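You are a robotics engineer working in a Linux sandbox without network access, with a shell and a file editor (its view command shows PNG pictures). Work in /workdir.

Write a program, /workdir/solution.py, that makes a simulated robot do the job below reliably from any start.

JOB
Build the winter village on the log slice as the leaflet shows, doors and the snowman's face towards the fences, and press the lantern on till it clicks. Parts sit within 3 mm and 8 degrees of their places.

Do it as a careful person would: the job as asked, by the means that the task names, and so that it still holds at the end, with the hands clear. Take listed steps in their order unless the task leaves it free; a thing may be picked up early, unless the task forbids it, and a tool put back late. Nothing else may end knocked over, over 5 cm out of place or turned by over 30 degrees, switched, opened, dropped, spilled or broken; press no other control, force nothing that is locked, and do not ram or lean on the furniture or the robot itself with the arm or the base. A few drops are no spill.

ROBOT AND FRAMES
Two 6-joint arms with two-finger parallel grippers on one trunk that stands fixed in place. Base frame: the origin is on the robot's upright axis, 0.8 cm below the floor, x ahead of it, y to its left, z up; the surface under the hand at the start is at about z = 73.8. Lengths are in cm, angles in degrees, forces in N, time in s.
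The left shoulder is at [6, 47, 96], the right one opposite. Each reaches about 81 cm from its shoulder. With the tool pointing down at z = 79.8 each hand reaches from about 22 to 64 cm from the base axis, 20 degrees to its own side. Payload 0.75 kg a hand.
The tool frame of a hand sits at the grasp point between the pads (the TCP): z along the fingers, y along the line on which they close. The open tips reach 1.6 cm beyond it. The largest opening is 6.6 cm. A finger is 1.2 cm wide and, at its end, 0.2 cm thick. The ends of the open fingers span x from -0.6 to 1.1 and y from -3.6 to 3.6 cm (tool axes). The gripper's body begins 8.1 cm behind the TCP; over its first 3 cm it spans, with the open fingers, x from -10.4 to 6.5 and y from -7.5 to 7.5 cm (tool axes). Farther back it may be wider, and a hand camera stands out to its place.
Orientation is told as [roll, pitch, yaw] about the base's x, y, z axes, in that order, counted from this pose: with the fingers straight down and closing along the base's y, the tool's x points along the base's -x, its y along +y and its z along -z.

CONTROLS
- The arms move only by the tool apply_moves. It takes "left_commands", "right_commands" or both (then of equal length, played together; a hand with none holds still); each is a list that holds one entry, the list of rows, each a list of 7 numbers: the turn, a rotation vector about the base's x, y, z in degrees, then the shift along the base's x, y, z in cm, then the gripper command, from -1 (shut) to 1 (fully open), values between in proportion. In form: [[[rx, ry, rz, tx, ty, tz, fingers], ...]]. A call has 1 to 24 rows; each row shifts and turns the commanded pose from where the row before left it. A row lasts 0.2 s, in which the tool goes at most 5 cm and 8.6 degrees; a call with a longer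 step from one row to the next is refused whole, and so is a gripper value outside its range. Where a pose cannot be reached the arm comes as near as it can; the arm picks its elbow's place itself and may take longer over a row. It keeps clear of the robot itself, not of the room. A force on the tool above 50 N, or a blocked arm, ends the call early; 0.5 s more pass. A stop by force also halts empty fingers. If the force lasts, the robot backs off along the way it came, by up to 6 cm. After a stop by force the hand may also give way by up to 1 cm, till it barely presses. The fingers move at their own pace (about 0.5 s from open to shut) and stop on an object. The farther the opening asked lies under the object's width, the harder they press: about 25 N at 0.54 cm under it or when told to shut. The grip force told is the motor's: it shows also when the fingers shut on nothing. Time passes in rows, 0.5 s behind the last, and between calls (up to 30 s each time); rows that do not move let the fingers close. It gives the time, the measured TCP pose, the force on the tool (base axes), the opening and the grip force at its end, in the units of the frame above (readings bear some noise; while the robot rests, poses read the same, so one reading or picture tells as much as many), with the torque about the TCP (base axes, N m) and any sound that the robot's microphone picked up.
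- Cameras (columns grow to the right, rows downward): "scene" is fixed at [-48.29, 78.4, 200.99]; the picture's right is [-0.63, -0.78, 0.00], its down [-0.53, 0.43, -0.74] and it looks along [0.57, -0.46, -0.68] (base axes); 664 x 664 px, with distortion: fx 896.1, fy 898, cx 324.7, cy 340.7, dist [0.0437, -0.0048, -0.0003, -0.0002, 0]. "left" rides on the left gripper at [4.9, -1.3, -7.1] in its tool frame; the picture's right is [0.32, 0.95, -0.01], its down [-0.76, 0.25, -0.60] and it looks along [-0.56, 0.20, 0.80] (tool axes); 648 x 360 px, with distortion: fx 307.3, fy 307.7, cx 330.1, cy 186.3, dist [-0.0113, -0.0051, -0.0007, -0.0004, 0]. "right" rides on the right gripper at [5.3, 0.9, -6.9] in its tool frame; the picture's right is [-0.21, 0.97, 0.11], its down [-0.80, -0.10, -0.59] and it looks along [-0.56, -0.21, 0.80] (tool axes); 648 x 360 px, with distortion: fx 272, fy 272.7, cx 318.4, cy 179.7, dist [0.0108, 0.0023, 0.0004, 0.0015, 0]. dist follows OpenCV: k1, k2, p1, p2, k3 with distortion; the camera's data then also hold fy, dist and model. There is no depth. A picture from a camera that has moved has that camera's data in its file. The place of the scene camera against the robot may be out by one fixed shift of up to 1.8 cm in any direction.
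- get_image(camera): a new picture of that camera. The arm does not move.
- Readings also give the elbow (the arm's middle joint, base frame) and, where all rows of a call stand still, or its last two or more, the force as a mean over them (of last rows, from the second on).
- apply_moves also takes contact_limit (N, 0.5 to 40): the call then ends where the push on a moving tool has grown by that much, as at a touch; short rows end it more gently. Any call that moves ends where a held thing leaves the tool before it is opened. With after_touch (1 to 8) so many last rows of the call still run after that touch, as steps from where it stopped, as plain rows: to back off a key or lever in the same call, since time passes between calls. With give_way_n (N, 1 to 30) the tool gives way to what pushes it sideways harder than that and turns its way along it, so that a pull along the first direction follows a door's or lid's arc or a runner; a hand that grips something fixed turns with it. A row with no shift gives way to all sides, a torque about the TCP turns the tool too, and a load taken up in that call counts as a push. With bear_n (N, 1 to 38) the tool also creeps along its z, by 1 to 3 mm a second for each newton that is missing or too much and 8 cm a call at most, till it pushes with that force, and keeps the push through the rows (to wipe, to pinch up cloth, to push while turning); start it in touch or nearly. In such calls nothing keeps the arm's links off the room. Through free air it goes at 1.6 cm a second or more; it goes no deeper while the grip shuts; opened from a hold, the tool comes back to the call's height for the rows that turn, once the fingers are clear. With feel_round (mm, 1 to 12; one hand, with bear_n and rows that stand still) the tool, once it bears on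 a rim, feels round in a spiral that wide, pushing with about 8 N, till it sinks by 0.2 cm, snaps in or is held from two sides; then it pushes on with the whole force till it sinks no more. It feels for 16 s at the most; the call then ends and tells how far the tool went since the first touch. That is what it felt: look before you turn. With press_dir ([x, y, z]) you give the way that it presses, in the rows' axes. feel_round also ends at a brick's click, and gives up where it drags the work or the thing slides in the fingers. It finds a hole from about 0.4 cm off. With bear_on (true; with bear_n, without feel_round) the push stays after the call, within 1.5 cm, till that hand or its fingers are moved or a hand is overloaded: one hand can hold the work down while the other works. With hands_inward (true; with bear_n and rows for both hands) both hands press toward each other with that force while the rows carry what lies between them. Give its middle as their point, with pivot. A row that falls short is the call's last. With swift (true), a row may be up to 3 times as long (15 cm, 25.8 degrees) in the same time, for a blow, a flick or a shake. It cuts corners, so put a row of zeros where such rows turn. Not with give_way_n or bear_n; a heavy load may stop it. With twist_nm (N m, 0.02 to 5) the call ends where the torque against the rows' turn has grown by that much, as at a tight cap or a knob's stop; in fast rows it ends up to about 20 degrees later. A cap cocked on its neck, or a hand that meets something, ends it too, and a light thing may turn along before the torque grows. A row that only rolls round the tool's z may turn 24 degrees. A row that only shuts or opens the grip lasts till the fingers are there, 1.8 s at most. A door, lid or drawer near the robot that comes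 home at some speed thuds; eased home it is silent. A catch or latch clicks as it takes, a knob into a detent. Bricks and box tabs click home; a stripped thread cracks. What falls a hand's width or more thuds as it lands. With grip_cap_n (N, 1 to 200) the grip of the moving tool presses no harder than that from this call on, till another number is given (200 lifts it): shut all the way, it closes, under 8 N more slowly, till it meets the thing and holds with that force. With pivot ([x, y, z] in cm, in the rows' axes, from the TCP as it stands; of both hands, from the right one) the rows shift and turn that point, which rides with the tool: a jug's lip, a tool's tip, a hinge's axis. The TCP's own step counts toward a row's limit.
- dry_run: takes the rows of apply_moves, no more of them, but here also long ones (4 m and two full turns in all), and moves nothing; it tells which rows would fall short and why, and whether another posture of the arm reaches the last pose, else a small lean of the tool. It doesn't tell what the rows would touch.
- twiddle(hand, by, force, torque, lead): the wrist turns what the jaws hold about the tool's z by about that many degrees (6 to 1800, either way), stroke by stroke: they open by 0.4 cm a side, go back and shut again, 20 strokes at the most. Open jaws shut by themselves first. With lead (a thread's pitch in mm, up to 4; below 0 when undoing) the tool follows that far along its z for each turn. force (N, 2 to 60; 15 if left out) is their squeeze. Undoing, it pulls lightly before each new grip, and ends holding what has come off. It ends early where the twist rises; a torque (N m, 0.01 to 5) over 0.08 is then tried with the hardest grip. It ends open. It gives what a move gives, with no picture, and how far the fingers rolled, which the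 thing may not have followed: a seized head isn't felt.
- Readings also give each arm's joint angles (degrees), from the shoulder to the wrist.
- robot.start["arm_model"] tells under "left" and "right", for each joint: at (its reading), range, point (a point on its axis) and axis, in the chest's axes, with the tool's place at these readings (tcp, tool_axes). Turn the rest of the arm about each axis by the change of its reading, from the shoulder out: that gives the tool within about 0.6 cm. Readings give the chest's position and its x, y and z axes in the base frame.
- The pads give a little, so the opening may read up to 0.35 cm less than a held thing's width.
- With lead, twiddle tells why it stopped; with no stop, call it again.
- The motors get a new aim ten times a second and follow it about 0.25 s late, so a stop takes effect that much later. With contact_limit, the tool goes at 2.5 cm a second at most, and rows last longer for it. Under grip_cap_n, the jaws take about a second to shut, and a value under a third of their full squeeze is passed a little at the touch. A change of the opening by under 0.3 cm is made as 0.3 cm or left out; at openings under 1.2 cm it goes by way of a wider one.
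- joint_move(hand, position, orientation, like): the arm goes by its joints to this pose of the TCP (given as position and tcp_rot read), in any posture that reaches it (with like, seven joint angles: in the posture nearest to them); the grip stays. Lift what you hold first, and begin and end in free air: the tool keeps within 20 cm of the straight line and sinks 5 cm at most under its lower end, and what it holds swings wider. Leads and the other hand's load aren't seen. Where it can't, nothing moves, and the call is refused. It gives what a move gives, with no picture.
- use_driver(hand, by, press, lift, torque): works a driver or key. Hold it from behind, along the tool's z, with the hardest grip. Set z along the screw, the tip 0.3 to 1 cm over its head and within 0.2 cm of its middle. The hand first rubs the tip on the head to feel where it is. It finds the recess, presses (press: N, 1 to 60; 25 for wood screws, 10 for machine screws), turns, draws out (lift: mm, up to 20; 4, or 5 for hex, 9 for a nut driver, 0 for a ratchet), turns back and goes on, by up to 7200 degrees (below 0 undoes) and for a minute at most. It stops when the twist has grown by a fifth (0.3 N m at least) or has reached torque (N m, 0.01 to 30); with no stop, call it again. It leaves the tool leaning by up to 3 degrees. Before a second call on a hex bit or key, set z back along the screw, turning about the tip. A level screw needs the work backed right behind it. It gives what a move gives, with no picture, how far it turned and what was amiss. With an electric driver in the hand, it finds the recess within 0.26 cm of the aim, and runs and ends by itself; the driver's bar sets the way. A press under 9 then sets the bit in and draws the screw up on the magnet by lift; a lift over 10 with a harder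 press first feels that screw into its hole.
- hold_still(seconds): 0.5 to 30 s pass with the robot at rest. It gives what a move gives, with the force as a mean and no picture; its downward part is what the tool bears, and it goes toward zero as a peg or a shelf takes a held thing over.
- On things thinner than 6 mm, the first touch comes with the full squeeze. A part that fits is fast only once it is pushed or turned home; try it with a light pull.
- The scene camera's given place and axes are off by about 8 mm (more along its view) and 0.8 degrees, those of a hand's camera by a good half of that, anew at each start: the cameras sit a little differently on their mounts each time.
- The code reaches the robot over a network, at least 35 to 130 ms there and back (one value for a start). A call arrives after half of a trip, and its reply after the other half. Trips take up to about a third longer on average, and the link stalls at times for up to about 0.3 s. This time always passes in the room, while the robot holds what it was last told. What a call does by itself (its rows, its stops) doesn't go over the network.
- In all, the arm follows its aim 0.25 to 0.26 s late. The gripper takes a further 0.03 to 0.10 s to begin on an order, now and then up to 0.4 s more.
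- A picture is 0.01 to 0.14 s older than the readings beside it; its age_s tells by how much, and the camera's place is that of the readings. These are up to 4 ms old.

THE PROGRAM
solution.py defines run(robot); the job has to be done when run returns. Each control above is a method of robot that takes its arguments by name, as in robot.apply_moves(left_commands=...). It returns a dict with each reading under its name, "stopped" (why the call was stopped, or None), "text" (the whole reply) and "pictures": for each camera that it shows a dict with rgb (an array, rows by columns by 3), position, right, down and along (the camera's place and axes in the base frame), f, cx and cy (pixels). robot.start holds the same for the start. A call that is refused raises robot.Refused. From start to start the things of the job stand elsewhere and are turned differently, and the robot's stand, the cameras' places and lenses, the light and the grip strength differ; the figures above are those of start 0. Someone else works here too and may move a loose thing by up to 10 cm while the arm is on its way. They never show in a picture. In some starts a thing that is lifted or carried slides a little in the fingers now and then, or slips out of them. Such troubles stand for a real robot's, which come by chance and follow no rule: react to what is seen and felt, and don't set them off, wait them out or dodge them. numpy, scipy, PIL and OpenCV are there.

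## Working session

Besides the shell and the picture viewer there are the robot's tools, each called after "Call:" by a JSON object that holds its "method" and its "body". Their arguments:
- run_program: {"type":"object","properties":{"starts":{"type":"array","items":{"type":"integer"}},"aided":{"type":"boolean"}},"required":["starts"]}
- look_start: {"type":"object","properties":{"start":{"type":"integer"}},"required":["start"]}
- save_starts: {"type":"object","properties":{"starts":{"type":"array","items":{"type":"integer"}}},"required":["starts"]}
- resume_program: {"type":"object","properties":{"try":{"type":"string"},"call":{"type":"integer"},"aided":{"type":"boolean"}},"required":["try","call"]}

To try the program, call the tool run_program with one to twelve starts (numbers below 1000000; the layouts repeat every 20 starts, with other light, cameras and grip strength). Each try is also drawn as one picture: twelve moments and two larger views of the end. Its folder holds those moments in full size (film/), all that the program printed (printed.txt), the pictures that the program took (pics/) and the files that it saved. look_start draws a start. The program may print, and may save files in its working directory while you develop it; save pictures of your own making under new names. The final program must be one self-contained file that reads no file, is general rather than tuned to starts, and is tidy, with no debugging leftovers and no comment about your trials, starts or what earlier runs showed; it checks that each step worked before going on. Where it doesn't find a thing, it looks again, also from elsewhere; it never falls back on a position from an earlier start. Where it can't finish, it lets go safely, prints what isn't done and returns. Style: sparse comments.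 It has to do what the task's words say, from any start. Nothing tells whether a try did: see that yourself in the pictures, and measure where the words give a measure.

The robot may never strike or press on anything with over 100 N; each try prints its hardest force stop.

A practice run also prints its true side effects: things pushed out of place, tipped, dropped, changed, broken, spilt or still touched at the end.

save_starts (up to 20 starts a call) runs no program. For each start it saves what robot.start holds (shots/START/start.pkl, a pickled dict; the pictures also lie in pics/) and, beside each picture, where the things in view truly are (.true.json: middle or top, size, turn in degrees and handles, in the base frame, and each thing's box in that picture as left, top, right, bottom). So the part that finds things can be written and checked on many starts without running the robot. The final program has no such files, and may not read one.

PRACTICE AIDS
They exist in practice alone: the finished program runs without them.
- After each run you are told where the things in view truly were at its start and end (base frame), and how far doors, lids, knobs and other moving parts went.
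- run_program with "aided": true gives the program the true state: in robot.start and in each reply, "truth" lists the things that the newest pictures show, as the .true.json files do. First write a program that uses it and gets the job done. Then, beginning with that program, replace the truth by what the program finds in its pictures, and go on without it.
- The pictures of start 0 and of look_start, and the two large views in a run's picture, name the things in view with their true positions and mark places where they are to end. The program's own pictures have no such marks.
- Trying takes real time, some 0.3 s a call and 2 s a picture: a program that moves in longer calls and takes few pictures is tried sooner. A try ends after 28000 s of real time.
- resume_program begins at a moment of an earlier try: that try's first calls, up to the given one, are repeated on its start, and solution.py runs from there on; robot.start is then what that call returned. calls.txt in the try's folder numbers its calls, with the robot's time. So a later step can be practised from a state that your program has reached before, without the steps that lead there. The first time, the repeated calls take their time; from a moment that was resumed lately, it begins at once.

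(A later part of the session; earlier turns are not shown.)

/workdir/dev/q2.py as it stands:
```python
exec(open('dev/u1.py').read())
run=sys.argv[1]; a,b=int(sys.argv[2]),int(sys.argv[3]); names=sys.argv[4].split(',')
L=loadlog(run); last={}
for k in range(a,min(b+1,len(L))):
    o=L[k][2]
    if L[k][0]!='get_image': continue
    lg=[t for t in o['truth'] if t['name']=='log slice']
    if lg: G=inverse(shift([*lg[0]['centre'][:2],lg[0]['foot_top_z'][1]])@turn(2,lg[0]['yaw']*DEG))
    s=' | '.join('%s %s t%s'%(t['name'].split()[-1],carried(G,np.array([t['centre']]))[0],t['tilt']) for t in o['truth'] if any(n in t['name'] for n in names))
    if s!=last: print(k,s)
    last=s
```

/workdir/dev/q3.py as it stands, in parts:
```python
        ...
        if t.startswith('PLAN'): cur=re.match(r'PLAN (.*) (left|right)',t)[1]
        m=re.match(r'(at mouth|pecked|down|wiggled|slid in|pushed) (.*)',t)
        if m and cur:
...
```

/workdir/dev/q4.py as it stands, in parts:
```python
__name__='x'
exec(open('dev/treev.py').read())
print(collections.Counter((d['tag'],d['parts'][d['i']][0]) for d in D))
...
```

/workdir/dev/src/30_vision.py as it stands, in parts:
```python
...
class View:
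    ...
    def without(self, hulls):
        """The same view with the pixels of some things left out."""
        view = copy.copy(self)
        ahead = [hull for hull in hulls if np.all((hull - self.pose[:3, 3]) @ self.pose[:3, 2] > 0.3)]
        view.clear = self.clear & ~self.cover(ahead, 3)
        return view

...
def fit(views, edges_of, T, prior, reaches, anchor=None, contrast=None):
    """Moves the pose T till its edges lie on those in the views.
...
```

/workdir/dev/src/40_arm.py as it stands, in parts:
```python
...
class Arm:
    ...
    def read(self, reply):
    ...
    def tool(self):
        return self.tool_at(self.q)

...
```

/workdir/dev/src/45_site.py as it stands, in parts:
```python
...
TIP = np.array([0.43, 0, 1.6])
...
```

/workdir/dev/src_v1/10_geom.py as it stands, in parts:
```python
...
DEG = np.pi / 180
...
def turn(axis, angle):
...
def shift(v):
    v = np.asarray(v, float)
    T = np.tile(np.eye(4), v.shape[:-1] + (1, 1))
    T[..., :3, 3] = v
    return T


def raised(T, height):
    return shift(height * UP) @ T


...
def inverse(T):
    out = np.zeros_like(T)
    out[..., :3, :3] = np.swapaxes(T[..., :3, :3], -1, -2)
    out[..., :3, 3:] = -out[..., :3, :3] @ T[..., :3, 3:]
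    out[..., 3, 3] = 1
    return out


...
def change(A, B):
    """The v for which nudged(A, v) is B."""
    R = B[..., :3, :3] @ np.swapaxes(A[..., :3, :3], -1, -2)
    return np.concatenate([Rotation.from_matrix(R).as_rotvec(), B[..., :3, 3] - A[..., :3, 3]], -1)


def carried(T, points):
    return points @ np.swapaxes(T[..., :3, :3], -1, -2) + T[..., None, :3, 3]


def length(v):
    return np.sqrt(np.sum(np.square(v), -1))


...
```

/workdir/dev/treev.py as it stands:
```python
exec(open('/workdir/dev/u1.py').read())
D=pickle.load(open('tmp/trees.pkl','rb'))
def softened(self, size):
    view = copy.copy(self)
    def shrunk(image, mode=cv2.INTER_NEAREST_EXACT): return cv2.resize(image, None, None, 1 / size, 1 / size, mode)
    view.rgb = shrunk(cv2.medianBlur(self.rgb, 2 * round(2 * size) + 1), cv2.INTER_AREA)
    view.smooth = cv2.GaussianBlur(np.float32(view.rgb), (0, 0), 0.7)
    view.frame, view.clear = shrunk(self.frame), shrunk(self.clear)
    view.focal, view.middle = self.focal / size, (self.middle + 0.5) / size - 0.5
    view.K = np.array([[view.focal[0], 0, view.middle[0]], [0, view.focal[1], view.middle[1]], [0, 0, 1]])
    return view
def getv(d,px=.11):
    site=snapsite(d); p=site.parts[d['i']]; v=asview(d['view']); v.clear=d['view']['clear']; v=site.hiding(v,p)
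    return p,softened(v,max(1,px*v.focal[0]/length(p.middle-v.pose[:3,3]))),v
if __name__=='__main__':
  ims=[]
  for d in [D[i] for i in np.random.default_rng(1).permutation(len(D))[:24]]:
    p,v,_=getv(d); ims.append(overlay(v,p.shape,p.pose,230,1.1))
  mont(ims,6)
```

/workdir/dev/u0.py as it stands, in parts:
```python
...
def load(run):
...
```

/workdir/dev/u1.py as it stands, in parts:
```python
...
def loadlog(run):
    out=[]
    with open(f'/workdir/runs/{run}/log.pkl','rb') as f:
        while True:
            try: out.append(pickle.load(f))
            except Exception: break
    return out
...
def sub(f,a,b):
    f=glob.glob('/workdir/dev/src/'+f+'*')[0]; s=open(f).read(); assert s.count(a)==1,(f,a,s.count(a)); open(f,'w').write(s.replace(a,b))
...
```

View /workdir/tmp/a.jpg

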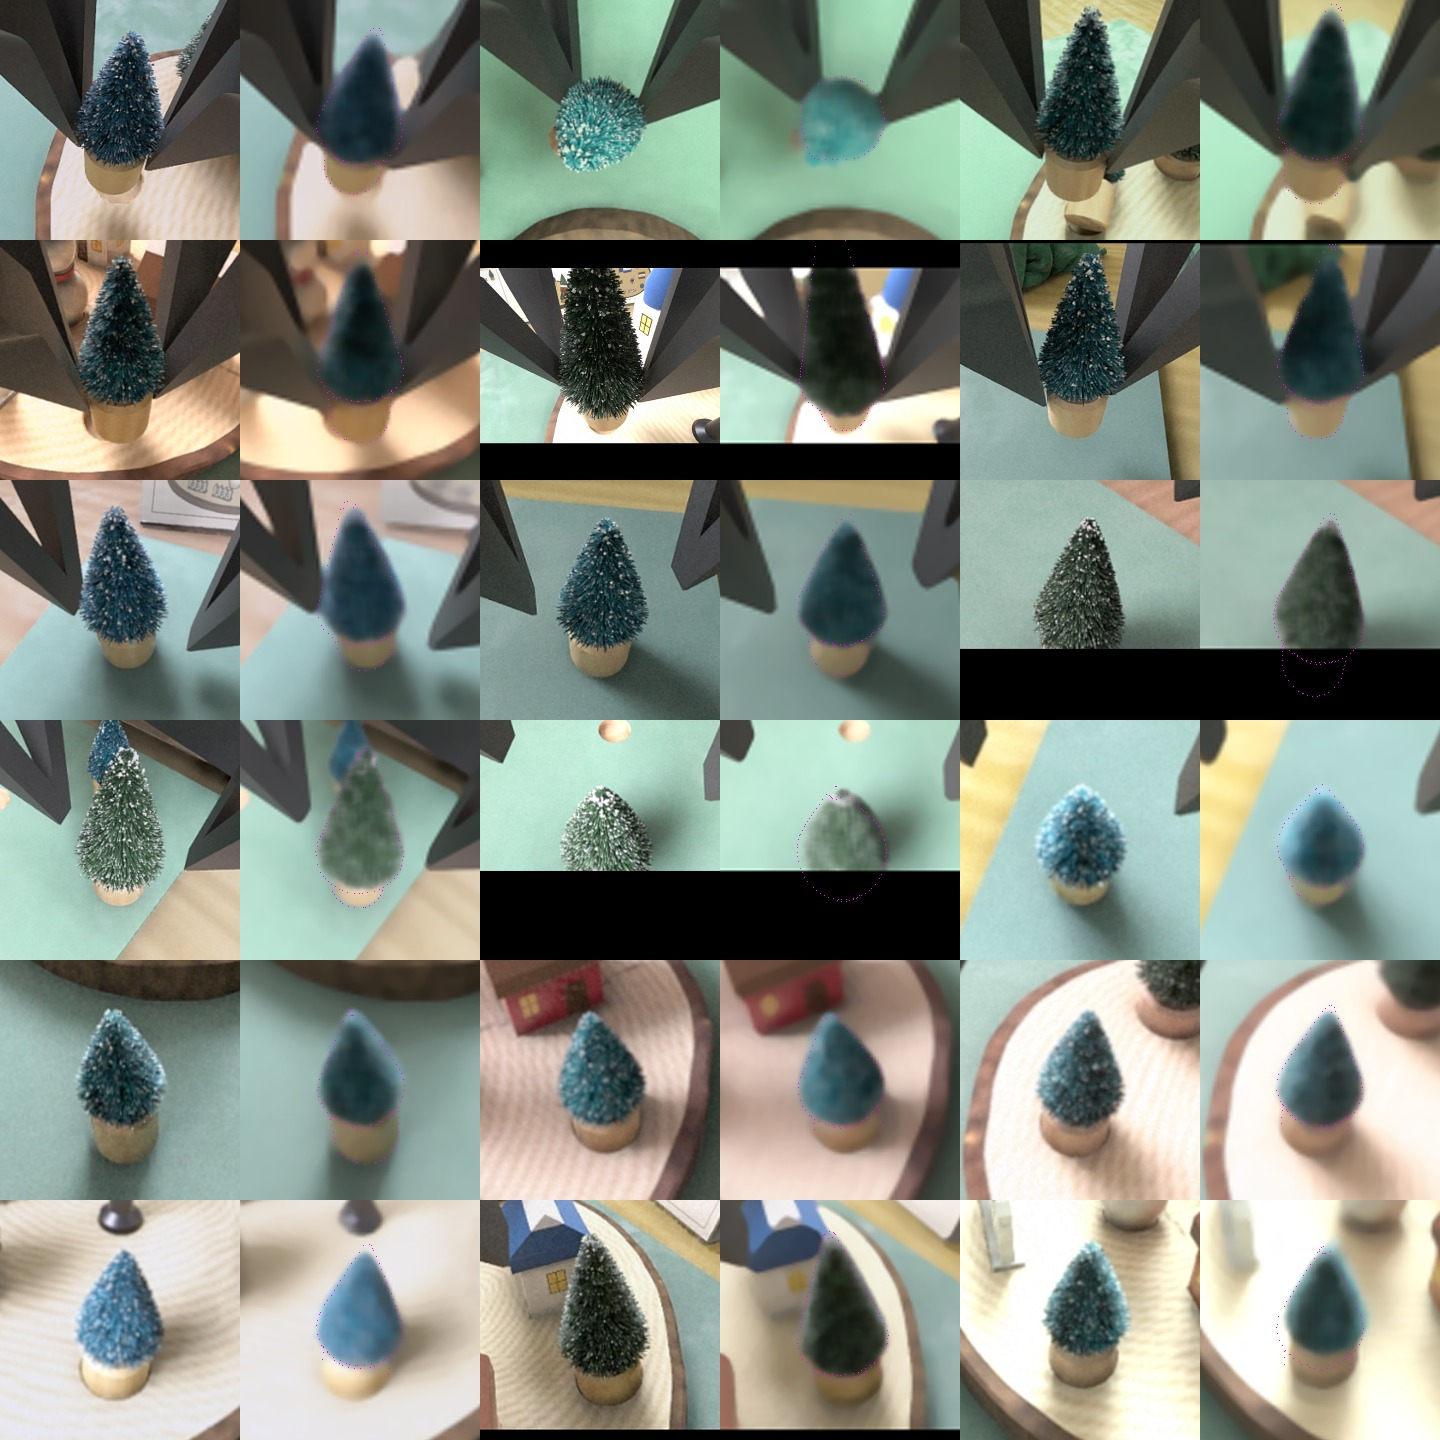

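```bash
cd /workdir && cat > dev/q5.py <<'E'
__name__='x'
exec(open('dev/treev.py').read())
def priors(tool):
    axes=np.kron(np.eye(2), tool[:3, :3])
    return [axes / np.square(np.multiply(spread, [DEG] * 3 + [1] * 3)) @ axes.T for spread in ([.8, 1, 1, .04, .04, .03], [1.5, 8, 1.5, .25, .05, .25])]
E=[d for d in D if d['tag']=='held']
res=collections.defaultdict(list)
for d in E:
    p,v,v0=getv(d); firm,loose=priors(v0.tool); tip=v0.tool@shift(TIP)
    for case,start in (('true',p.pose),('slid',raised(p.pose,.35)),('swung',tip@turn(1,10*DEG)@inverse(tip)@p.pose)):
        raw=v0.without([carried(start,p.shape.solids[1].corners*[1.1,1.1,1])])
        for var,views in (('raw',[v0]),('soft',[v]),('both',[v,raw])):
            T,_,met=fit(views,p.shape.edges,start,firm,[4,3,2])
            S,_,sm=max((fit(views,p.shape.edges,raised(T,h),loose,[8,6,4,3,2]) for h in (0,.4,.8,-.35,-.7,-1.05)),key=lambda f:f[2])
            e=change(p.pose,S); res[p.name,case,var].append([met,sm,sm-met,length(e[3:5])*10,abs(e[5])*10,length(e[:2])/DEG,length(change(p.pose,T)[3:5])*10])
for k in sorted(res):
    r=np.array(res[k]); print(k,'met',np.quantile(r[:,0],[.1,.5]),'gain',np.quantile(r[:,2],[.1,.5,.9,.97]),'xy',np.quantile(r[:,3],[.5,.9,1]).round(1),'z',np.quantile(r[:,4],[.5,.9,1]).round(1),'tilt',np.quantile(r[:,5],[.5,.9,1]).round(1),'firm',np.quantile(r[:,6],[.5,.9]).round(1))
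E
time python3 dev/q5.py
```

```text
('fir', 'slid', 'both') met [0.42 0.65] gain [0.05 0.13 0.29 0.32] xy [0.6 2.1 3.4] z [0.8 2.2 8.3] tilt [0.9 2.7 3.7] firm [0.7 1.1]
('fir', 'slid', 'raw') met [0.38 0.45] gain [0.03 0.12 0.22 0.26] xy [0.6 2.  3.2] z [1.5 3.6 9. ] tilt [1.  2.7 3.7] firm [0.5 0.9]
('fir', 'slid', 'soft') met [0.43 0.6 ] gain [0.06 0.15 0.29 0.33] xy [0.8 2.6 4.5] z [1.  2.6 8.3] tilt [1.2 3.4 9.3] firm [0.4 0.5]
('fir', 'swung', 'both') met [0.37 0.45] gain [0.07 0.22 0.39 0.41] xy [1.1 5.4 7.3] z [1.1 3.3 9.8] tilt [ 1.6  7.5 12.5] firm [4.2 9.2]
('fir', 'swung', 'raw') met [0.34 0.41] gain [0.06 0.13 0.21 0.25] xy [2.1 5.3 8.6] z [ 2.3  8.9 12.1] tilt [ 5.7 10.  13.6] firm [3.9 9. ]
('fir', 'swung', 'soft') met [0.41 0.5 ] gain [0.1  0.21 0.35 0.42] xy [1.5 5.6 7.3] z [1.4 3.3 9.8] tilt [ 2.8  7.7 12.4] firm [4.3 9.1]
('fir', 'true', 'both') met [0.6  0.74] gain [-0.01  0.03  0.12  0.33] xy [0.7 1.8 2.5] z [0.8 2.5 8.6] tilt [0.9 2.6 4. ] firm [0.3 0.8]
('fir', 'true', 'raw') met [0.48 0.55] gain [-0.02  0.04  0.12  0.16] xy [0.8 1.9 3.6] z [ 1.4  2.9 12.2] tilt [0.9 2.7 9.3] firm [0.4 0.7]
('fir', 'true', 'soft') met [0.57 0.69] gain [0.01 0.05 0.13 0.21] xy [0.7 2.4 4. ] z [ 1.   2.7 10.1] tilt [1.3 3.1 9.4] firm [0.1 0.3]
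('spruce', 'slid', 'both') met [0.41 0.67] gain [0.02 0.09 0.29 0.34] xy [0.4 1.  1.8] z [0.8 2.4 5.4] tilt [ 1.4  4.6 13.4] firm [0.7 1. ]
('spruce', 'slid', 'raw') met [0.34 0.45] gain [0.08 0.17 0.26 0.29] xy [0.8 2.  3.1] z [1.7 6.  8.1] tilt [2.2 4.4 7.3] firm [0.5 0.9]
('spruce', 'slid', 'soft') met [0.41 0.56] gain [0.07 0.15 0.29 0.34] xy [0.5 1.4 3.3] z [1.2 3.5 6.4] tilt [ 1.5  4.2 13.6] firm [0.3 0.5]
('spruce', 'swung', 'both') met [0.26 0.42] gain [0.14 0.28 0.45 0.48] xy [0.6 2.  4.6] z [1.  2.6 5.6] tilt [ 1.   4.5 12.9] firm [2.7 3. ]
('spruce', 'swung', 'raw') met [0.29 0.38] gain [0.05 0.19 0.29 0.33] xy [1.  3.  6.7] z [ 2.6  7.  12.7] tilt [ 3.4 10.  15.9] firm [2.7 3. ]
('spruce', 'swung', 'soft') met [0.28 0.38] gain [0.17 0.31 0.46 0.49] xy [0.6 3.1 6.1] z [1.2 3.4 7.3] tilt [ 1.2  4.8 11. ] firm [2.9 3.2]
('spruce', 'true', 'both') met [0.63 0.76] gain [-0.02  0.02  0.06  0.09] xy [0.5 1.2 1.7] z [1.  2.2 8.1] tilt [ 1.1  3.5 13.4] firm [0.2 0.6]
('spruce', 'true', 'raw') met [0.49 0.56] gain [0.01 0.07 0.14 0.18] xy [0.9 2.9 5.9] z [ 2.2 10.7 14.1] tilt [2.  4.3 7.6] firm [0.3 0.7]
('spruce', 'true', 'soft') met [0.56 0.66] gain [-0.01  0.05  0.12  0.13] xy [0.6 1.3 1.9] z [1.  3.5 6.6] tilt [ 1.4  4.7 13.9] firm [0.1 0.3]
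real	0m57.074s
user	0m56.962s
sys	0m0.322s
```

```bash
cd /workdir && cat > dev/att.py <<'E'
"""python3 dev/att.py RUN FROM TO: attempts in short"""
import sys,re
import numpy as np
a,b=int(sys.argv[2]),int(sys.argv[3]); line=''
for l in open(f'/workdir/runs/{sys.argv[1]}/notes.txt'):
    if not l[:4].strip().isdigit() or not a<=int(l[:4])<=b: continue
    t=l[16:].strip(); v=[np.array(x.replace(',',' ').split(),float) for x in re.findall(r'\[([-\d\s.,e+]*)\]',t)]
    f=lambda x:' '.join('%.1f'%y for y in x)
    if t.startswith('at mouth'): print(line); line='%s way %s at %s'%(l[:4],f(v[2]),f(v[1]))
    elif re.match('pecked|down|wiggled|slid in|pushed',t): line+='; %s %s f%.0f'%(t[:2],f(v[0]),v[1][2])
    elif t.startswith('hold'): h=(t,v)
    elif t.startswith('SLID'): line+='; SLID(%s>%s %s)'%(h[0].split()[2],h[0].split()[4],f(h[1][1][[1,3,5]]))
    elif t.startswith('slice') and 'moved' not in t and np.linalg.norm(v[0][3:5])>.8: line+='; log(%s %s)'%(t.split()[1],f(v[0][2:]))
    elif re.match('PLAN|RESULT|sits|DROP|UNFIN|search|gripped|SAYS|refit',t): print(line) if line else 0; line=''; print(l[:4],re.sub(r'\s+',' ',t)[:130])
print(line)
E
python3 dev/att.py 013_start6 212 447; python3 dev/q2.py 013_start6 212 447 tower,church | sed 's/| roof[^|]*//' | head -20
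```

```text
; log(0.88 0.3 -0.6 0.5 -0.2)
 212 sits church [-0.19 0.42 -0.18] tilt 0.22 turned 0.21
 212 sits church [-0.19 0.42 -0.18] tilt 0.22 turned 0.21
 212 PLAN tower right cost 6.79 grip 1 lean 30.00
 220 gripped 2.69 miss [-1. -0.88 -1.25] [-1.33 -0.79 -0.55]
; SLID(0.53>0.81 -2.6 0.6 4.8); SLID(0.71>0.81 2.2 1.7 1.2)
 229 way 1.0 -1.0 at -0.5 -0.3 2.5; sl 1.2 1.3 -0.9 f4; pu 1.4 -1.6 -0.8 f2
 237 way 1.0 -1.0 at -0.8 -0.7 3.1; sl 3.0 0.3 -0.9 f5; pu 3.8 -1.0 -0.6 f2
 245 way 1.0 -1.0 at -0.1 -0.1 3.5; sl 1.2 0.9 -1.0 f6; pu 2.0 -1.5 -0.9 f2; SLID(0.62>0.79 -0.4 0.3 -1.1); SLID(0.72>0.83 2.1 2.1 0.0)
 253 way 1.0 -1.0 at -0.2 -1.2 2.0; sl 0.8 -2.6 -0.3 f5; pu 1.9 -1.5 -0.3 f3
 261 way 1.0 -1.0 at -0.2 -1.1 1.8; sl 1.9 -0.2 -0.1 f8; pu 2.5 -1.4 -0.1 f3
 270 way 1.0 -1.0 at 0.6 -0.1 0.5; sl 2.9 -0.6 -0.3 f6; pu 2.6 -4.7 -0.3 f3
 279 way 1.0 -1.0 at 0.8 -0.7 -0.0; sl 2.7 -0.2 -0.4 f5; pu 1.6 -1.6 -0.2 f2
 287 way 1.0 -1.0 at 0.7 0.5 3.9; sl 1.6 -1.5 -0.6 f4
 294 way 1.0 -1.0 at -0.1 -0.4 2.7; sl 2.0 -0.9 -0.3 f8; pu 3.0 -1.0 -0.3 f2
 302 way 1.0 -1.0 at 0.6 1.0 3.3; sl 0.7 -0.4 -0.7 f9; pu 2.2 -1.7 -0.5 f2; SLID(0.66>0.75 -1.4 -0.3 -2.0)
 309 RESULT tower attempt 9
 316 sits tower [ 340.72 -111.04 -16.31] tilt 0.19 turned 106.17
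 316 sits tower [ 340.72 -111.04 -16.31] tilt 0.19 turned 106.17
 316 PLAN tower right cost 6.74 grip 1 lean 30.00
 324 gripped 2.69 miss [-0.74 -1.25 -1.45] [0.18 1.61 1.63]
; SLID(0.72>0.76 -1.5 -0.8 -1.0); SLID(0.54>0.83 1.3 0.6 1.2)
 333 way 1.0 -1.0 at -0.4 0.5 2.8; sl 1.2 -0.0 -0.6 f4; pu 2.5 -1.1 -1.7 f0; log(0.63 -0.4 -1.2 -2.1 -0.1); log(0.75 0.3 -0.5 -0.7 -0.1)
 341 way 1.0 -1.0 at 0.8 0.2 0.7; sl 1.4 -0.9 -0.5 f8; pu 2.4 -2.7 -0.4 f3
 350 way 1.0 -1.0 at 0.5 -0.1 1.1; sl 2.6 0.1 -1.2 f5; pu 1.6 -1.9 -0.3 f2
 358 way 1.0 -1.0 at 1.1 0.7 1.9; sl 2.0 0.5 -1.4 f6; pu 3.4 -2.4 -0.1 f3
 367 way 1.0 -1.0 at 0.3 -0.1 -0.2; sl 1.8 -1.3 0.1 f5
 374 way 1.0 -1.0 at -0.0 0.7 3.5; sl 2.6 -0.2 -0.8 f4; pu 3.2 -2.7 -0.2 f2
 383 way 1.0 -1.0 at 0.7 0.1 1.8; sl 1.8 1.0 -2.4 f4; pu 2.1 -3.3 -0.4 f1; log(0.69 -0.1 -0.8 -1.7 -0.2)
 391 way 1.0 -1.0 at 0.8 -0.6 2.6; sl 2.2 0.1 -1.9 f1; pu 4.2 -2.8 -0.1 f5; log(0.71 -0.1 -0.8 -1.2 0.0)
 399 way 1.0 -1.0 at 0.7 0.1 2.6; sl 2.4 0.5 -1.2 f5; pu 4.3 -1.9 -0.3 f3
 408 way 1.0 -1.0 at -0.4 -0.0 1.5; sl 1.3 -0.5 -0.4 f8; pu 3.5 -3.5 -0.5 f3
 415 RESULT tower attempt 9
 422 sits tower [ 337.37 -105.35 -17.08] tilt 0.16 turned 106.03
 422 sits tower [ 337.37 -105.35 -17.08] tilt 0.16 turned 106.03
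 422 PLAN tower right cost 5.97 grip 1 lean 30.00
 430 gripped 2.69 miss [-1.05 -1.23 -1.46] [0.72 0.2 0.96]
; SLID(0.75>0.85 -0.1 -0.2 0.2)
 439 way 1.0 1.0 at -0.8 -0.8 5.2; sl 0.5 1.2 -6.5 f3; do 0.8 1.1 -1.7 f4
 442 RESULT tower attempt 0

212 church [0.35 6.03 1.7 ] t0 | tower [30.44 -4.76  2.2 ] t0 
223 church [0.35 6.03 1.7 ] t0 | tower [30.55 -4.68  5.6 ] t1 
225 church [0.35 6.03 1.7 ] t0 | tower [-4.56  6.39  8.2 ] t4 
227 church [0.35 6.03 1.7 ] t0 | tower [-4.3   6.14  5.8 ] t3 
229 church [0.35 6.03 1.7 ] t0 | tower [-4.07  5.69  5.  ] t4 
233 church [0.35 6.03 1.7 ] t0 | tower [-4.69  6.21  7.8 ] t4 
235 church [0.35 6.03 1.7 ] t0 | tower [-4.27  5.73  5.9 ] t3 
237 church [0.35 6.03 1.7 ] t0 | tower [-4.19  5.61  5.1 ] t4 
241 church [0.35 6.03 1.7 ] t0 | tower [-4.69  6.21  7.7 ] t4 
243 church [0.35 6.03 1.7 ] t0 | tower [-4.25  5.83  5.8 ] t4 
245 church [0.35 6.03 1.7 ] t0 | tower [-4.07  5.69  5.1 ] t4 
249 church [0.35 6.03 1.7 ] t0 | tower [-4.58  6.29  7.8 ] t4 
251 church [0.35 6.03 1.7 ] t0 | tower [-4.22  6.02  6.  ] t3 
253 church [0.35 6.03 1.7 ] t0 | tower [-4.07  5.69  4.9 ] t4 
257 church [0.35 6.03 1.7 ] t0 | tower [-4.66  6.41  7.6 ] t5 
259 church [0.35 6.03 1.7 ] t0 | tower [-4.32  6.04  5.9 ] t4 
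261 church [0.35 6.03 1.7 ] t0 | tower [-4.17  5.71  4.9 ] t4 
265 church [0.35 6.03 1.7 ] t0 | tower [-4.79  6.23  7.8 ] t4 
267 church [0.35 6.03 1.7 ] t0 | tower [-4.4   6.16  6.1 ] t4 
269 church [0.35 6.03 1.7 ] t0 | tower [-4.04  5.89  4.8 ] t4 
```

```bash
cd /workdir && python3 dev/att.py 013_start10 611 735 | cut -c1-220;  python3 dev/att.py 013_start10 852 970 | cut -c1-260; python3 dev/q2.py 013_start10 611 660 fir | head; python3 dev/q2.py 013_start10 852 900 spruce | head -12
```

```text
 611 search fir 16 1.57 (array([ 56.06, -23.05, 73.16]), np.float64(0.9999973903082352))
 611 refit 0.70 0.71 [-0.02 -0.12 8.3 0.09 -0.01 0.13] 1.52
 611 refit 0.71 0.71 [ 0.04 -0. -14.45 0.03 0.01 0.04] 1.41
 611 sits fir [261.52 -62.74 -15.95] tilt 0.25 turned 1.96
 611 sits fir [261.52 -62.74 -15.95] tilt 0.25 turned 1.96
 611 PLAN fir right cost 13.39 grip 1 lean 30.00
 619 gripped 2.69 miss [3.58 0.92 3.52] [-3.63 -3.1 -2.74]

 629 way -0.5 -0.8 at 0.5 -0.8 0.8; sl -1.2 1.5 -0.0 f5; pu -2.6 1.1 1.2 f3; SLID(0.42>0.50 -3.9 -2.0 -0.7)
 638 way -0.5 -0.8 at -0.7 0.5 2.9; sl 1.6 -1.1 -5.8 f8; do -0.3 3.3 17.5 f6; SLID(0.39>0.50 -5.1 -3.3 2.1); SLID(0.46>0.54 -0.6 -0.2 -1.0); log(0.35 0.0 1.4 0.6 0.1); log(0.54 0.1 1.1 1.9 0.1)
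 646 SAYS right hand out of reach, approached as far as the arm can: row 5 (row 5: joint 2 at its end (1 is at the shoulder); short by 

 648 way 0.8 -0.5 at 5.1 -11.3 3.0; sl 2.2 -8.5 2.8 f13; log(0.52 -0.0 -0.3 -0.9 0.0)
 654 SAYS right hand out of reach, approached as far as the arm can: row 7 (row 7: joint 2 at its end (1 is at the shoulder); short by 
; log(0.58 -0.2 0.1 0.9 0.1)
 656 way 0.8 -0.5 at 7.2 -14.8 5.2; sl 5.0 -9.9 2.9 f11; SLID(0.39>0.46 -0.9 -1.1 0.3)
 665 way -0.5 -0.8 at 9.3 -15.3 3.0; sl 4.6 -15.4 3.4 f16; pu 4.5 -15.8 3.4 f13; SLID(0.43>0.49 -1.2 -1.5 4.2); SLID(0.43>0.53 1.6 0.6 2.6)
 675 way -0.5 -0.8 at 0.3 -0.4 28.3; sl 1.4 -2.5 -2.5 f8
 678 SAYS right hand out of reach, approached as far as the arm can: row 1 (row 1: joint 2 at its end (1 is at the shoulder); short by 
; pu 0.5 -0.1 -2.6 f13; wi 0.5 -0.9 -2.6 f14; do 2.3 -5.5 4.8 f16; wi 2.3 -5.4 -3.4 f16
 689 SAYS right hand out of reach, approached as far as the arm can: row 9 (row 9: joint 2 at its end (1 is at the shoulder); short by 

 689 way 0.8 -0.5 at 1.2 -0.9 -3.3; sl 0.9 -4.5 -2.8 f-1; pu 1.2 -5.1 -2.7 f5; do 3.1 -9.7 4.4 f9; wi 3.8 -11.5 -2.8 f8; SLID(0.40>0.49 -3.7 -1.4 -2.3); log(0.59 0.3 -0.9 -0.7 0.1); SLID(0.43>0.53 1.1 0.5 -0.2)
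 701 way 0.8 -0.5 at 7.2 -13.4 0.8; sl 5.4 -9.2 0.4 f5
 709 way -0.5 -0.8 at 7.9 -14.2 0.1; sl 8.7 -11.4 0.3 f9; pu 8.2 -11.8 0.4 f13; SLID(0.40>0.48 0.3 0.0 1.6)
 718 way -0.5 -0.8 at 7.7 -15.4 -1.6; sl 5.6 -13.7 0.2 f5; pu 2.1 -10.9 10.2 f6
 725 RESULT fir attempt 9
 731 sits fir [257.27 -64.22 -15.62] tilt 0.34 turned 2.83
 731 sits fir [257.27 -64.22 -15.62] tilt 0.34 turned 2.83
 731 PLAN fir right cost 13.41 grip 1 lean 30.00

 852 search spruce 4 1.79 (array([36.41, 18.64, 76.87]), np.float64(0.0749945338735571))
 852 refit 0.56 0.66 [ -2.39 -12.66 1.66 2.19 -1.22 -4.67] 1.94
 852 refit 0.59 0.65 [ 0.01 -7.95 -0.21 0.13 -0.26 -1.63] 2.02
 852 sits spruce [-14.68 24.92 -12.12] tilt 84.51 turned 2.89
 852 sits spruce [-14.68 24.92 -12.12] tilt 84.51 turned 2.89
 852 PLAN spruce left cost 1.59 grip 0 lean 10.00
 860 gripped 2.40 miss [ 0.65 -0.63 0.33] [ 0.65 -0.57 0.32]
; SLID(0.61>0.64 1.0 -0.3 1.6)
 871 way 0.5 0.8 at 8.8 -0.9 18.2; sl 12.4 -5.4 -3.2 f23; do 13.6 -4.5 4.5 f20; wi 14.3 -3.1 -3.7 f14; SLID(0.34>0.48 8.6 5.6 -6.5); log(0.15 0.2 -1.4 1.0 0.4); SLID(0.55>0.62 -2.2 -1.1 3.8); log(0.30 -0.2 -0.6 3.2 1.1); log(0.14 0.3 -1.1 -0.6 0.2)
 882 way 0.5 0.8 at -0.2 -0.4 4.3; sl 2.1 -0.3 -1.9 f9; pu 3.8 0.8 -2.1 f10
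 891 way 0.8 -0.5 at -1.1 1.1 3.1; sl 2.9 0.9 -1.4 f11; pu 3.4 1.0 -1.4 f12; log(0.20 0.1 0.4 -0.7 0.3); log(0.16 -0.5 0.7 0.8 0.4)
 900 way 0.8 -0.5 at 2.2 -0.6 5.3; sl -0.2 2.1 -1.4 f11; pu 0.9 1.9 -1.4 f15; log(0.18 -0.2 0.2 -0.9 0.2); log(0.14 -0.5 0.9 1.0 0.5)
 908 way -0.8 0.5 at 0.6 -0.7 5.0; sl -1.4 1.8 -2.5 f13; do -1.1 2.2 5.8 f16; wi 2.3 3.6 -1.7 f-0; log(0.17 -0.6 1.3 0.5 0.4)
 918 way -0.8 0.5 at 0.1 -1.1 5.7; sl -1.5 1.9 -2.5 f9; do -1.4 2.2 5.4 f17; wi 1.8 3.4 -2.0 f-0; log(0.15 -0.2 1.0 0.2 0.4)
 928 way -0.5 -0.8 at 0.1 0.9 5.0; sl -0.8 -0.4 -1.7 f7; pu -1.6 -2.8 -1.6 f8; log(0.17 -0.4 0.5 2.0 0.5); log(0.16 -0.5 1.2 0.6 0.5)
 937 way -0.5 -0.8 at -1.4 -0.9 1.3; sl 0.1 -0.4 -1.9 f14; pu -0.7 -2.6 -1.8 f11; log(0.15 -0.4 0.6 0.8 0.4); log(0.15 -0.8 1.4 0.5 0.4)
 945 way 0.5 0.8 at 0.8 0.6 4.1; sl 2.0 3.2 -1.7 f6; log(0.18 -0.5 1.2 0.7 0.5); log(0.12 -0.6 0.9 0.6 0.4)
 953 way 0.5 0.8 at -1.3 -0.1 2.7; sl 2.5 3.1 -2.0 f7
 960 RESULT spruce attempt 9
 966 sits spruce [-234.7 -21.4 -15.83] tilt 0.92 turned 0.64
 966 sits spruce [-234.7 -21.4 -15.83] tilt 0.92 turned 0.64
 966 PLAN spruce left cost 1.57 grip 0 lean 10.00

611 fir [-10.46   4.02   3.6 ] t0 | fir [33.81  0.78  2.  ] t0
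622 fir [-10.46   4.02   3.6 ] t0 | fir [33.82  1.1   5.6 ] t1
624 fir [-10.46   4.02   3.6 ] t0 | fir [7.86 7.57 8.6 ] t5
626 fir [-10.46   4.02   3.6 ] t0 | fir [8.01 7.09 5.3 ] t5
628 fir [-10.46   4.02   3.6 ] t0 | fir [7.81 6.84 4.2 ] t5
633 fir [-10.46   4.02   3.6 ] t0 | fir [8.02 7.72 7.7 ] t5
635 fir [-10.46   4.02   3.6 ] t0 | fir [7.82 7.16 5.6 ] t5
637 fir [-10.46   4.02   3.6 ] t0 | fir [7.63 7.23 4.7 ] t4
641 fir [-10.46   4.02   3.6 ] t0 | fir [7.83 7.47 5.3 ] t0
643 fir [-10.46   4.02   3.6 ] t0 | fir [8.02 6.23 8.1 ] t3
852 spruce [-35.51  -5.17   1.  ] t0 | spruce [-13.58  -0.48   1.5 ] t80
863 spruce [-35.71  -5.41   4.6 ] t0 | spruce [-13.58  -0.48   1.5 ] t80
866 spruce [-12.43  -3.46   7.7 ] t3 | spruce [-13.58  -0.48   1.5 ] t80
868 spruce [-11.8   -3.47   5.6 ] t3 | spruce [-13.4   -0.55   1.7 ] t72
870 spruce [-11.54  -3.35   5.6 ] t2 | spruce [-13.14  -0.43   1.7 ] t71
876 spruce [-10.41  -3.82   3.5 ] t6 | spruce [-12.29  -1.9    2.8 ] t21
878 spruce [-12.02  -4.3    4.9 ] t8 | spruce [-14.54  -1.38   2.6 ] t51
880 spruce [-11.29  -4.32   4.8 ] t5 | spruce [-14.22  -1.37   2.8 ] t47
882 spruce [-10.69  -4.63   4.1 ] t4 | spruce [-13.71  -2.83   2.9 ] t34
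886 spruce [-11.3   -4.32   6.4 ] t6 | spruce [-14.46  -4.51   1.4 ] t82
888 spruce [-11.02  -4.81   5.1 ] t6 | spruce [-14.46  -4.51   1.4 ] t82
890 spruce [-10.91  -5.15   4.  ] t6 | spruce [-14.29  -4.66   1.4 ] t82
```

```bash
cd /workdir && python3 dev/att.py 013_start1 499 656 | cut -c1-250; grep SAYS runs/013_start1/notes.txt | cut -c1-330;  grep SAYS runs/013_start3/notes.txt | cut -c1-330 | sed -n 3,5p; python3 dev/q2.py 013_start1 499 566 fir | head -20; python3 -c "
import pickle; s=pickle.load(open('/workdir/shots/0/start.pkl','rb')); print(s['arm_model']['left']['range'])"
```

```text
 499 sits fir [0.57 0.11 1.62] tilt 0.20 turned 2.39
 499 sits fir [0.57 0.11 1.62] tilt 0.20 turned 2.39
 499 PLAN fir right cost 8.48 grip 0 lean -25.00
 507 gripped 3.53 miss [1.37 0.72 0.2 ] [ 1.27 0.82 -0.07]
; SLID(0.55>0.62 -0.8 -0.1 -0.9); SLID(0.57>0.64 0.8 -1.5 3.9)
 518 way 0.8 -0.6 at 0.6 1.7 3.7; sl 2.7 0.0 -3.1 f6; do 2.8 2.7 3.8 f4; wi 1.7 4.6 -4.4 f-3; SLID(0.58>0.69 0.5 1.0 -1.7)
 528 way 0.8 -0.6 at 0.1 0.4 2.5; sl 0.3 0.3 -1.9 f5; pu 0.8 -0.1 -1.4 f5; wi -0.2 3.7 -2.2 f-6; SLID(0.50>0.57 0.4 -4.5 10.7)
 537 way -0.6 -0.8 at -0.4 1.1 3.9; sl -1.1 -2.7 -6.7 f1; do -0.4 -0.9 -2.2 f2
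 540 RESULT fir attempt 2
 557 search fir 16 1.15 (array([55.88, -2.13, 78.96]), np.float64(-0.2812470727242154))
 557 refit 0.50 0.56 [-8.34 -1.5 9.53 4.97 -2.09 5.88] 1.11
 557 refit 0.40 0.45 [ -0.75 -10.89 9.52 3.27 -2.18 1.82] 0.00
 566 search fir 4 0.95 (array([56.17, -2.18, 78.94]), np.float64(-0.28155601131496766))
 566 refit 0.50 0.53 [ 5.37 -9.71 4.43 0.62 -2.94 -5.45] 0.93
 566 refit 0.49 0.54 [ -3.52 -16.72 16.21 6.28 -2.97 -3.96] 0.89
 566 sits fir [-30.33 27.76 -21.76] tilt 106.49 turned 1.85
 566 sits fir [-30.33 27.76 -21.76] tilt 106.49 turned 1.85
 566 PLAN fir left cost inf grip 0 lean -5.00
 566 UNFINISHED the fir cannot be brought to its place
 566 PLAN spruce left cost 0.02 grip 0 lean 0.00
 567 SAYS stopped in row 21 (right hand): the arm was blocked; the commanded pose is now the measured one
 574 gripped 2.48 miss [-1.74 0.93 0.28] [-2.06 1. 0.48]
; SLID(0.51>0.60 -2.1 -0.4 0.9); SLID(0.56>0.63 0.6 -1.1 4.3)
 584 way 0.5 0.9 at -0.8 -0.9 5.0; sl 0.7 0.8 -6.5 f4; do 1.7 -1.0 -1.7 f-3; SLID(0.55>0.66 1.3 -1.1 5.1)
 587 RESULT spruce attempt 0
 593 sits spruce [ 3.5 -1.46 -5.8 ] tilt 2.65 turned 1.03
 593 sits spruce [ 3.5 -1.46 -5.8 ] tilt 2.65 turned 1.03
 593 PLAN spruce left cost 0.06 grip 0 lean 0.00
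 610 search spruce 16 1.44 (array([40.98, 13.69, 75.89]), np.float64(0.9999938359787728))
 610 refit 0.75 0.78 [-0.3 -1.2 2.64 0.73 -0.16 -0.35] 2.03
 610 refit 0.45 0.77 [-0.71 1.26 -1.79 -0.67 2.41 6.35] 2.25
 610 sits spruce [ 0.19 -0.74 0.78] tilt 1.36 turned 5.80
 610 sits spruce [ 0.19 -0.74 0.78] tilt 1.36 turned 5.80
 610 PLAN spruce left cost 5.26 grip 0 lean 30.00
 618 gripped 2.48 miss [0.82 0.24 0.71] [0.75 0.44 0.88]
; SLID(0.53>0.57 -0.8 -0.1 -0.3); log(0.63 -0.1 0.2 1.2 -0.1)
 628 way 0.7 -0.7 at -1.0 -0.3 -0.2; sl 4.1 1.4 -0.8 f7; pu 2.6 1.3 -2.7 f5; do 2.2 0.8 -0.2 f-3
 632 RESULT spruce attempt 0
 636 SAYS right hand out of reach, approached as far as the arm can: row 2 (row 2: joint 5 at its end (1 is at the shoulder); short by 
 638 SAYS right hand out of reach, approached as far as the arm can: row 3 (row 3: joint 3, 5 at its end (1 is at the shoulder); short 
 652 SAYS stopped in row 13 (right hand): the arm was blocked; the commanded pose is now the measured one
 654 SAYS right hand out of reach, approached as far as the arm can: row 2 (row 2: joint 2, 3, 5 at its end (1 is at the shoulder); sho
 655 search spruce 16 0.33 (array([46.1 , -4.97, 77.38]), np.float64(0.07318063515876509))
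 655 refit 0.55 0.55 [-2.9 -2.37 -1.13 0.47 -0.63 -1.49] 0.27
 655 refit 0.68 0.72 [-2. 0.44 3.99 -0.69 -1.24 0.91] 1.32
 655 sits spruce [-0.09 0.03 -1.3 ] tilt 0.91 turned 2.62
 655 sits spruce [-0.09 0.03 -1.3 ] tilt 0.91 turned 2.62
 656 SAYS right hand out of reach, approached as far as the arm can: row 2 (row 2: joint 2, 3, 5 at its end (1 is at the shoulder); sho

 465   726   29   SAYS heard: snap
 567   903   38   SAYS stopped in row 21 (right hand): the arm was blocked; the commanded pose is now the measured one
 636  1011   41   SAYS right hand out of reach, approached as far as the arm can: row 2 (row 2: joint 5 at its end (1 is at the shoulder); short by 2.1 cm and 4.0 degrees)
 638  1012   41   SAYS right hand out of reach, approached as far as the arm can: row 3 (row 3: joint 3, 5 at its end (1 is at the shoulder); short by 1.9 cm and 1.0 degrees)
 652  1037   43   SAYS stopped in row 13 (right hand): the arm was blocked; the commanded pose is now the measured one
 654  1038   43   SAYS right hand out of reach, approached as far as the arm can: row 2 (row 2: joint 2, 3, 5 at its end (1 is at the shoulder); short by 3.0 cm and 6.0 degrees)
 656  1040   45   SAYS right hand out of reach, approached as far as the arm can: row 2 (row 2: joint 2, 3, 5 at its end (1 is at the shoulder); short by 1.2 cm and 1.0 degrees)
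 625  1023   43   SAYS left hand out of reach, approached as far as the arm can: row 18 (row 18: joint 6 at its end (1 is at the shoulder); short by 1.0 cm and 2.0 degrees)
 627  1026   43   SAYS left hand out of reach, approached as far as the arm can: row 10 (row 10: joint 6 at its end (1 is at the shoulder); short by 1.0 cm and 2.0 degrees)
 630  1029   43   SAYS left hand out of reach, approached as far as the arm can: row 1 (row 1: joint 6 at its end (1 is at the shoulder); short by 0.1 cm and 9.0 degrees)
499 fir [-10.6    3.97   3.6 ] t0 | fir [35.62  1.24  2.  ] t0
510 fir [-10.6    3.97   3.6 ] t0 | fir [35.78  1.09  5.8 ] t0
513 fir [-10.6    3.97   3.6 ] t0 | fir [7.21 7.52 8.6 ] t5
515 fir [-10.6    3.97   3.6 ] t0 | fir [7.73 7.15 5.7 ] t4
517 fir [-10.6    3.97   3.6 ] t0 | fir [7.66 7.28 5.5 ] t4
522 fir [-10.51   3.94   3.6 ] t0 | fir [8.07 7.57 4.4 ] t2
524 fir [-10.51   3.94   3.6 ] t0 | fir [7.69 7.37 7.7 ] t4
526 fir [-10.51   3.94   3.6 ] t0 | fir [7.82 7.12 6.1 ] t4
528 fir [-10.51   3.94   3.6 ] t0 | fir [7.95 7.19 4.9 ] t3
533 fir [-10.51   3.94   3.6 ] t0 | fir [8.19 7.64 7.5 ] t6
535 fir [-10.51   3.94   3.6 ] t0 | fir [7.98 7.29 7.2 ] t5
537 fir [-10.51   3.94   3.6 ] t0 | fir [7.76 7.25 6.2 ] t5
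540 fir [-10.51   3.94   3.6 ] t0 | fir [7.82 7.12 4.8 ] t2
545 fir [-10.51   3.94   3.6 ] t0 | fir [5.07 9.74 2.  ] t77
[[-175.0, 175.0], [-104.0, 70.0], [0.0, 0.0], [2.0, 178.0], [-175.0, 175.0], [-105.0, 126.0], [-175.0, 175.0]]
```

```bash
cd /workdir && cat > dev/q6.py <<'E'
exec(open('dev/u1.py').read())
run=sys.argv[1]; L=loadlog(run); nm=sys.argv[2]
for rng in sys.argv[3:]:
  a,b=map(int,rng.split('-'))
  for k in range(a,b+1):
    o=L[k][2]
    if nm+'_commands' not in L[k][1]: continue
    rows=np.array(L[k][1][nm+'_commands'][0]); T=shift(o[nm+'_position']-np.array([6,47*(1 if nm=='left' else -1),96])); T[:3,:3]=Rotation.from_euler('xyz',o[nm+'_tcp_rot'],degrees=True).as_matrix()
    print(k,o['time_s'],len(rows),rows.sum(0)[:6].round(0),o[nm+'_position'],np.delete(o[nm+'_joint angles'],2),o[nm+'_wrist_force'],o['stopped'])
  print()
E
python3 dev/q6.py 013_start1 right 561-567 635-638 648-656;  python3 dev/q6.py 013_start3 left 621-630
```

```text
561 889.0 6 [ -3.  -1. -10.  -1.   3.   2.] [56.23, -6.23, 90.83] [ 33.   70.7   2.8  19.9  90.1 -45.8] [29.3, 18.6, 11.2] None
563 891.8 10 [-10.   7. -41.  -6.   2.   3.] [50.92, -3.7, 90.8] [43.5 69.6  1.9  1.5 97.8  3.3] [1.3, 0.8, -5.4] None
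565 894.2 8 [  6. -11. -26.  -0.   3.  -2.] [51.03, 0.13, 91.7] [ 50.3  70.1   1.4 -13.   89.5  33.1] [2.5, 2.2, 4.8] None
567 903.0 21 [ -3.  25. -18. -22. -50.   9.] [57.85, -49.15, 102.65] [ -3.   56.3   4.3   1.9 126.6   0.8] [23.0, -2.1, 13.2] stopped in row 21 (right hand): the arm was blocked; the commanded pose is now the measured one

636 1010.6 16 [ 14. -22.  79. -14.  37. -13.] [58.16, -49.03, 101.58] [ -2.7  55.5   8.2   1.5 124.4   0.5] [-4.9, 0.2, -6.8] None
638 1012.0 17 [ -1. -20.   0. -17.  41. -14.] [58.25, -46.17, 102.34] [  0.7  56.6   4.1   0.6 125.8   4.2] [30.8, 0.2, 17.3] None

648 1030.6 14 [  5.   1. -71.  -6.  -5.  -0.] [47.47, -14.43, 94.52] [ 36.2  66.1   2.3   6.5 126.2 -47.6] [13.5, 10.2, 1.1] None
650 1033.2 9 [ -9. -11. -28.  -5.   5.   2.] [41.65, -8.48, 96.49] [ 53.4  65.5   1.  -20.7 127.1 -12.5] [-11.2, -14.2, -10.5] None
652 1037.1 13 [ 35. -22. -46.  -6.  -0.  -4.] [34.75, -3.53, 94.65] [ 69.   71.3   1.1 -44.9 127.   62.9] [-5.1, -9.2, -2.0] stopped in row 13 (right hand): the arm was blocked; the commanded pose is now the measured one
654 1038.2 14 [ 49.   8. -52.  10.  -2.   2.] [34.75, -3.53, 94.65] [ 69.   71.3   1.1 -44.9 127.   62.9] [-4.1, -9.0, -2.5] None
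656 1040.4 19 [ 33.  30.   7.  -5. -46.   7.] [34.75, -3.53, 94.65] [ 69.   71.3   1.1 -44.9 127.   62.9] [-4.4, -9.2, -2.7] None

621 1002.9 24 [  1.  -3. -30.  -0.   0.  -2.] [40.79, 16.14, 84.62] [ 38.4  27.9  92.7   8.9  55.9 -92.5] [-6.2, 5.5, 1.8] None
622 1008.2 24 [  0.  -4. -30.  -0.   0.  -0.] [40.76, 16.33, 84.43] [  38.4   28.2   92.7    8.6   56.2 -123.4] [0.1, 0.2, 1.9] None
623 1013.6 24 [ -0.  -4. -31.  -0.  -0.  -0.] [40.6, 16.31, 84.4] [  38.8   28.4   92.3    7.7   56.9 -153. ] [-5.9, 5.4, 0.9] None
624 1019.0 24 [  0.  -3. -30.  -0.   0.  -1.] [39.77, 16.35, 83.79] [  40.3   28.6   93.2    5.4   56.9 -175.3] [-3.1, 4.3, 1.3] None
625 1023.2 24 [ -1.  -5. -29.   0.  -0.   2.] [38.67, 15.19, 83.62] [  44.7   28.6   93.5   -1.4   56.3 -175.3] [8.1, -7.8, -2.0] None
627 1026.1 24 [ -3.   3. -22.   2.   1.  -2.] [38.51, 15.04, 83.32] [  45.7   28.6   94.1   -3.2   55.2 -175.2] [5.3, -4.2, 0.5] None
628 1027.9 6 [-1.  1. -5.  0.  0. -0.] [38.39, 14.8, 83.17] [  46.3   28.6   94.5   -4.3   54.2 -175.4] [5.2, -4.7, 0.7] None
630 1028.8 24 [   9.   -4. -171.   -1.   -0.   -0.] [38.4, 14.8, 83.17] [  46.4   28.6   94.5   -4.3   54.2 -175.4] [6.0, -3.8, 0.9] None
```

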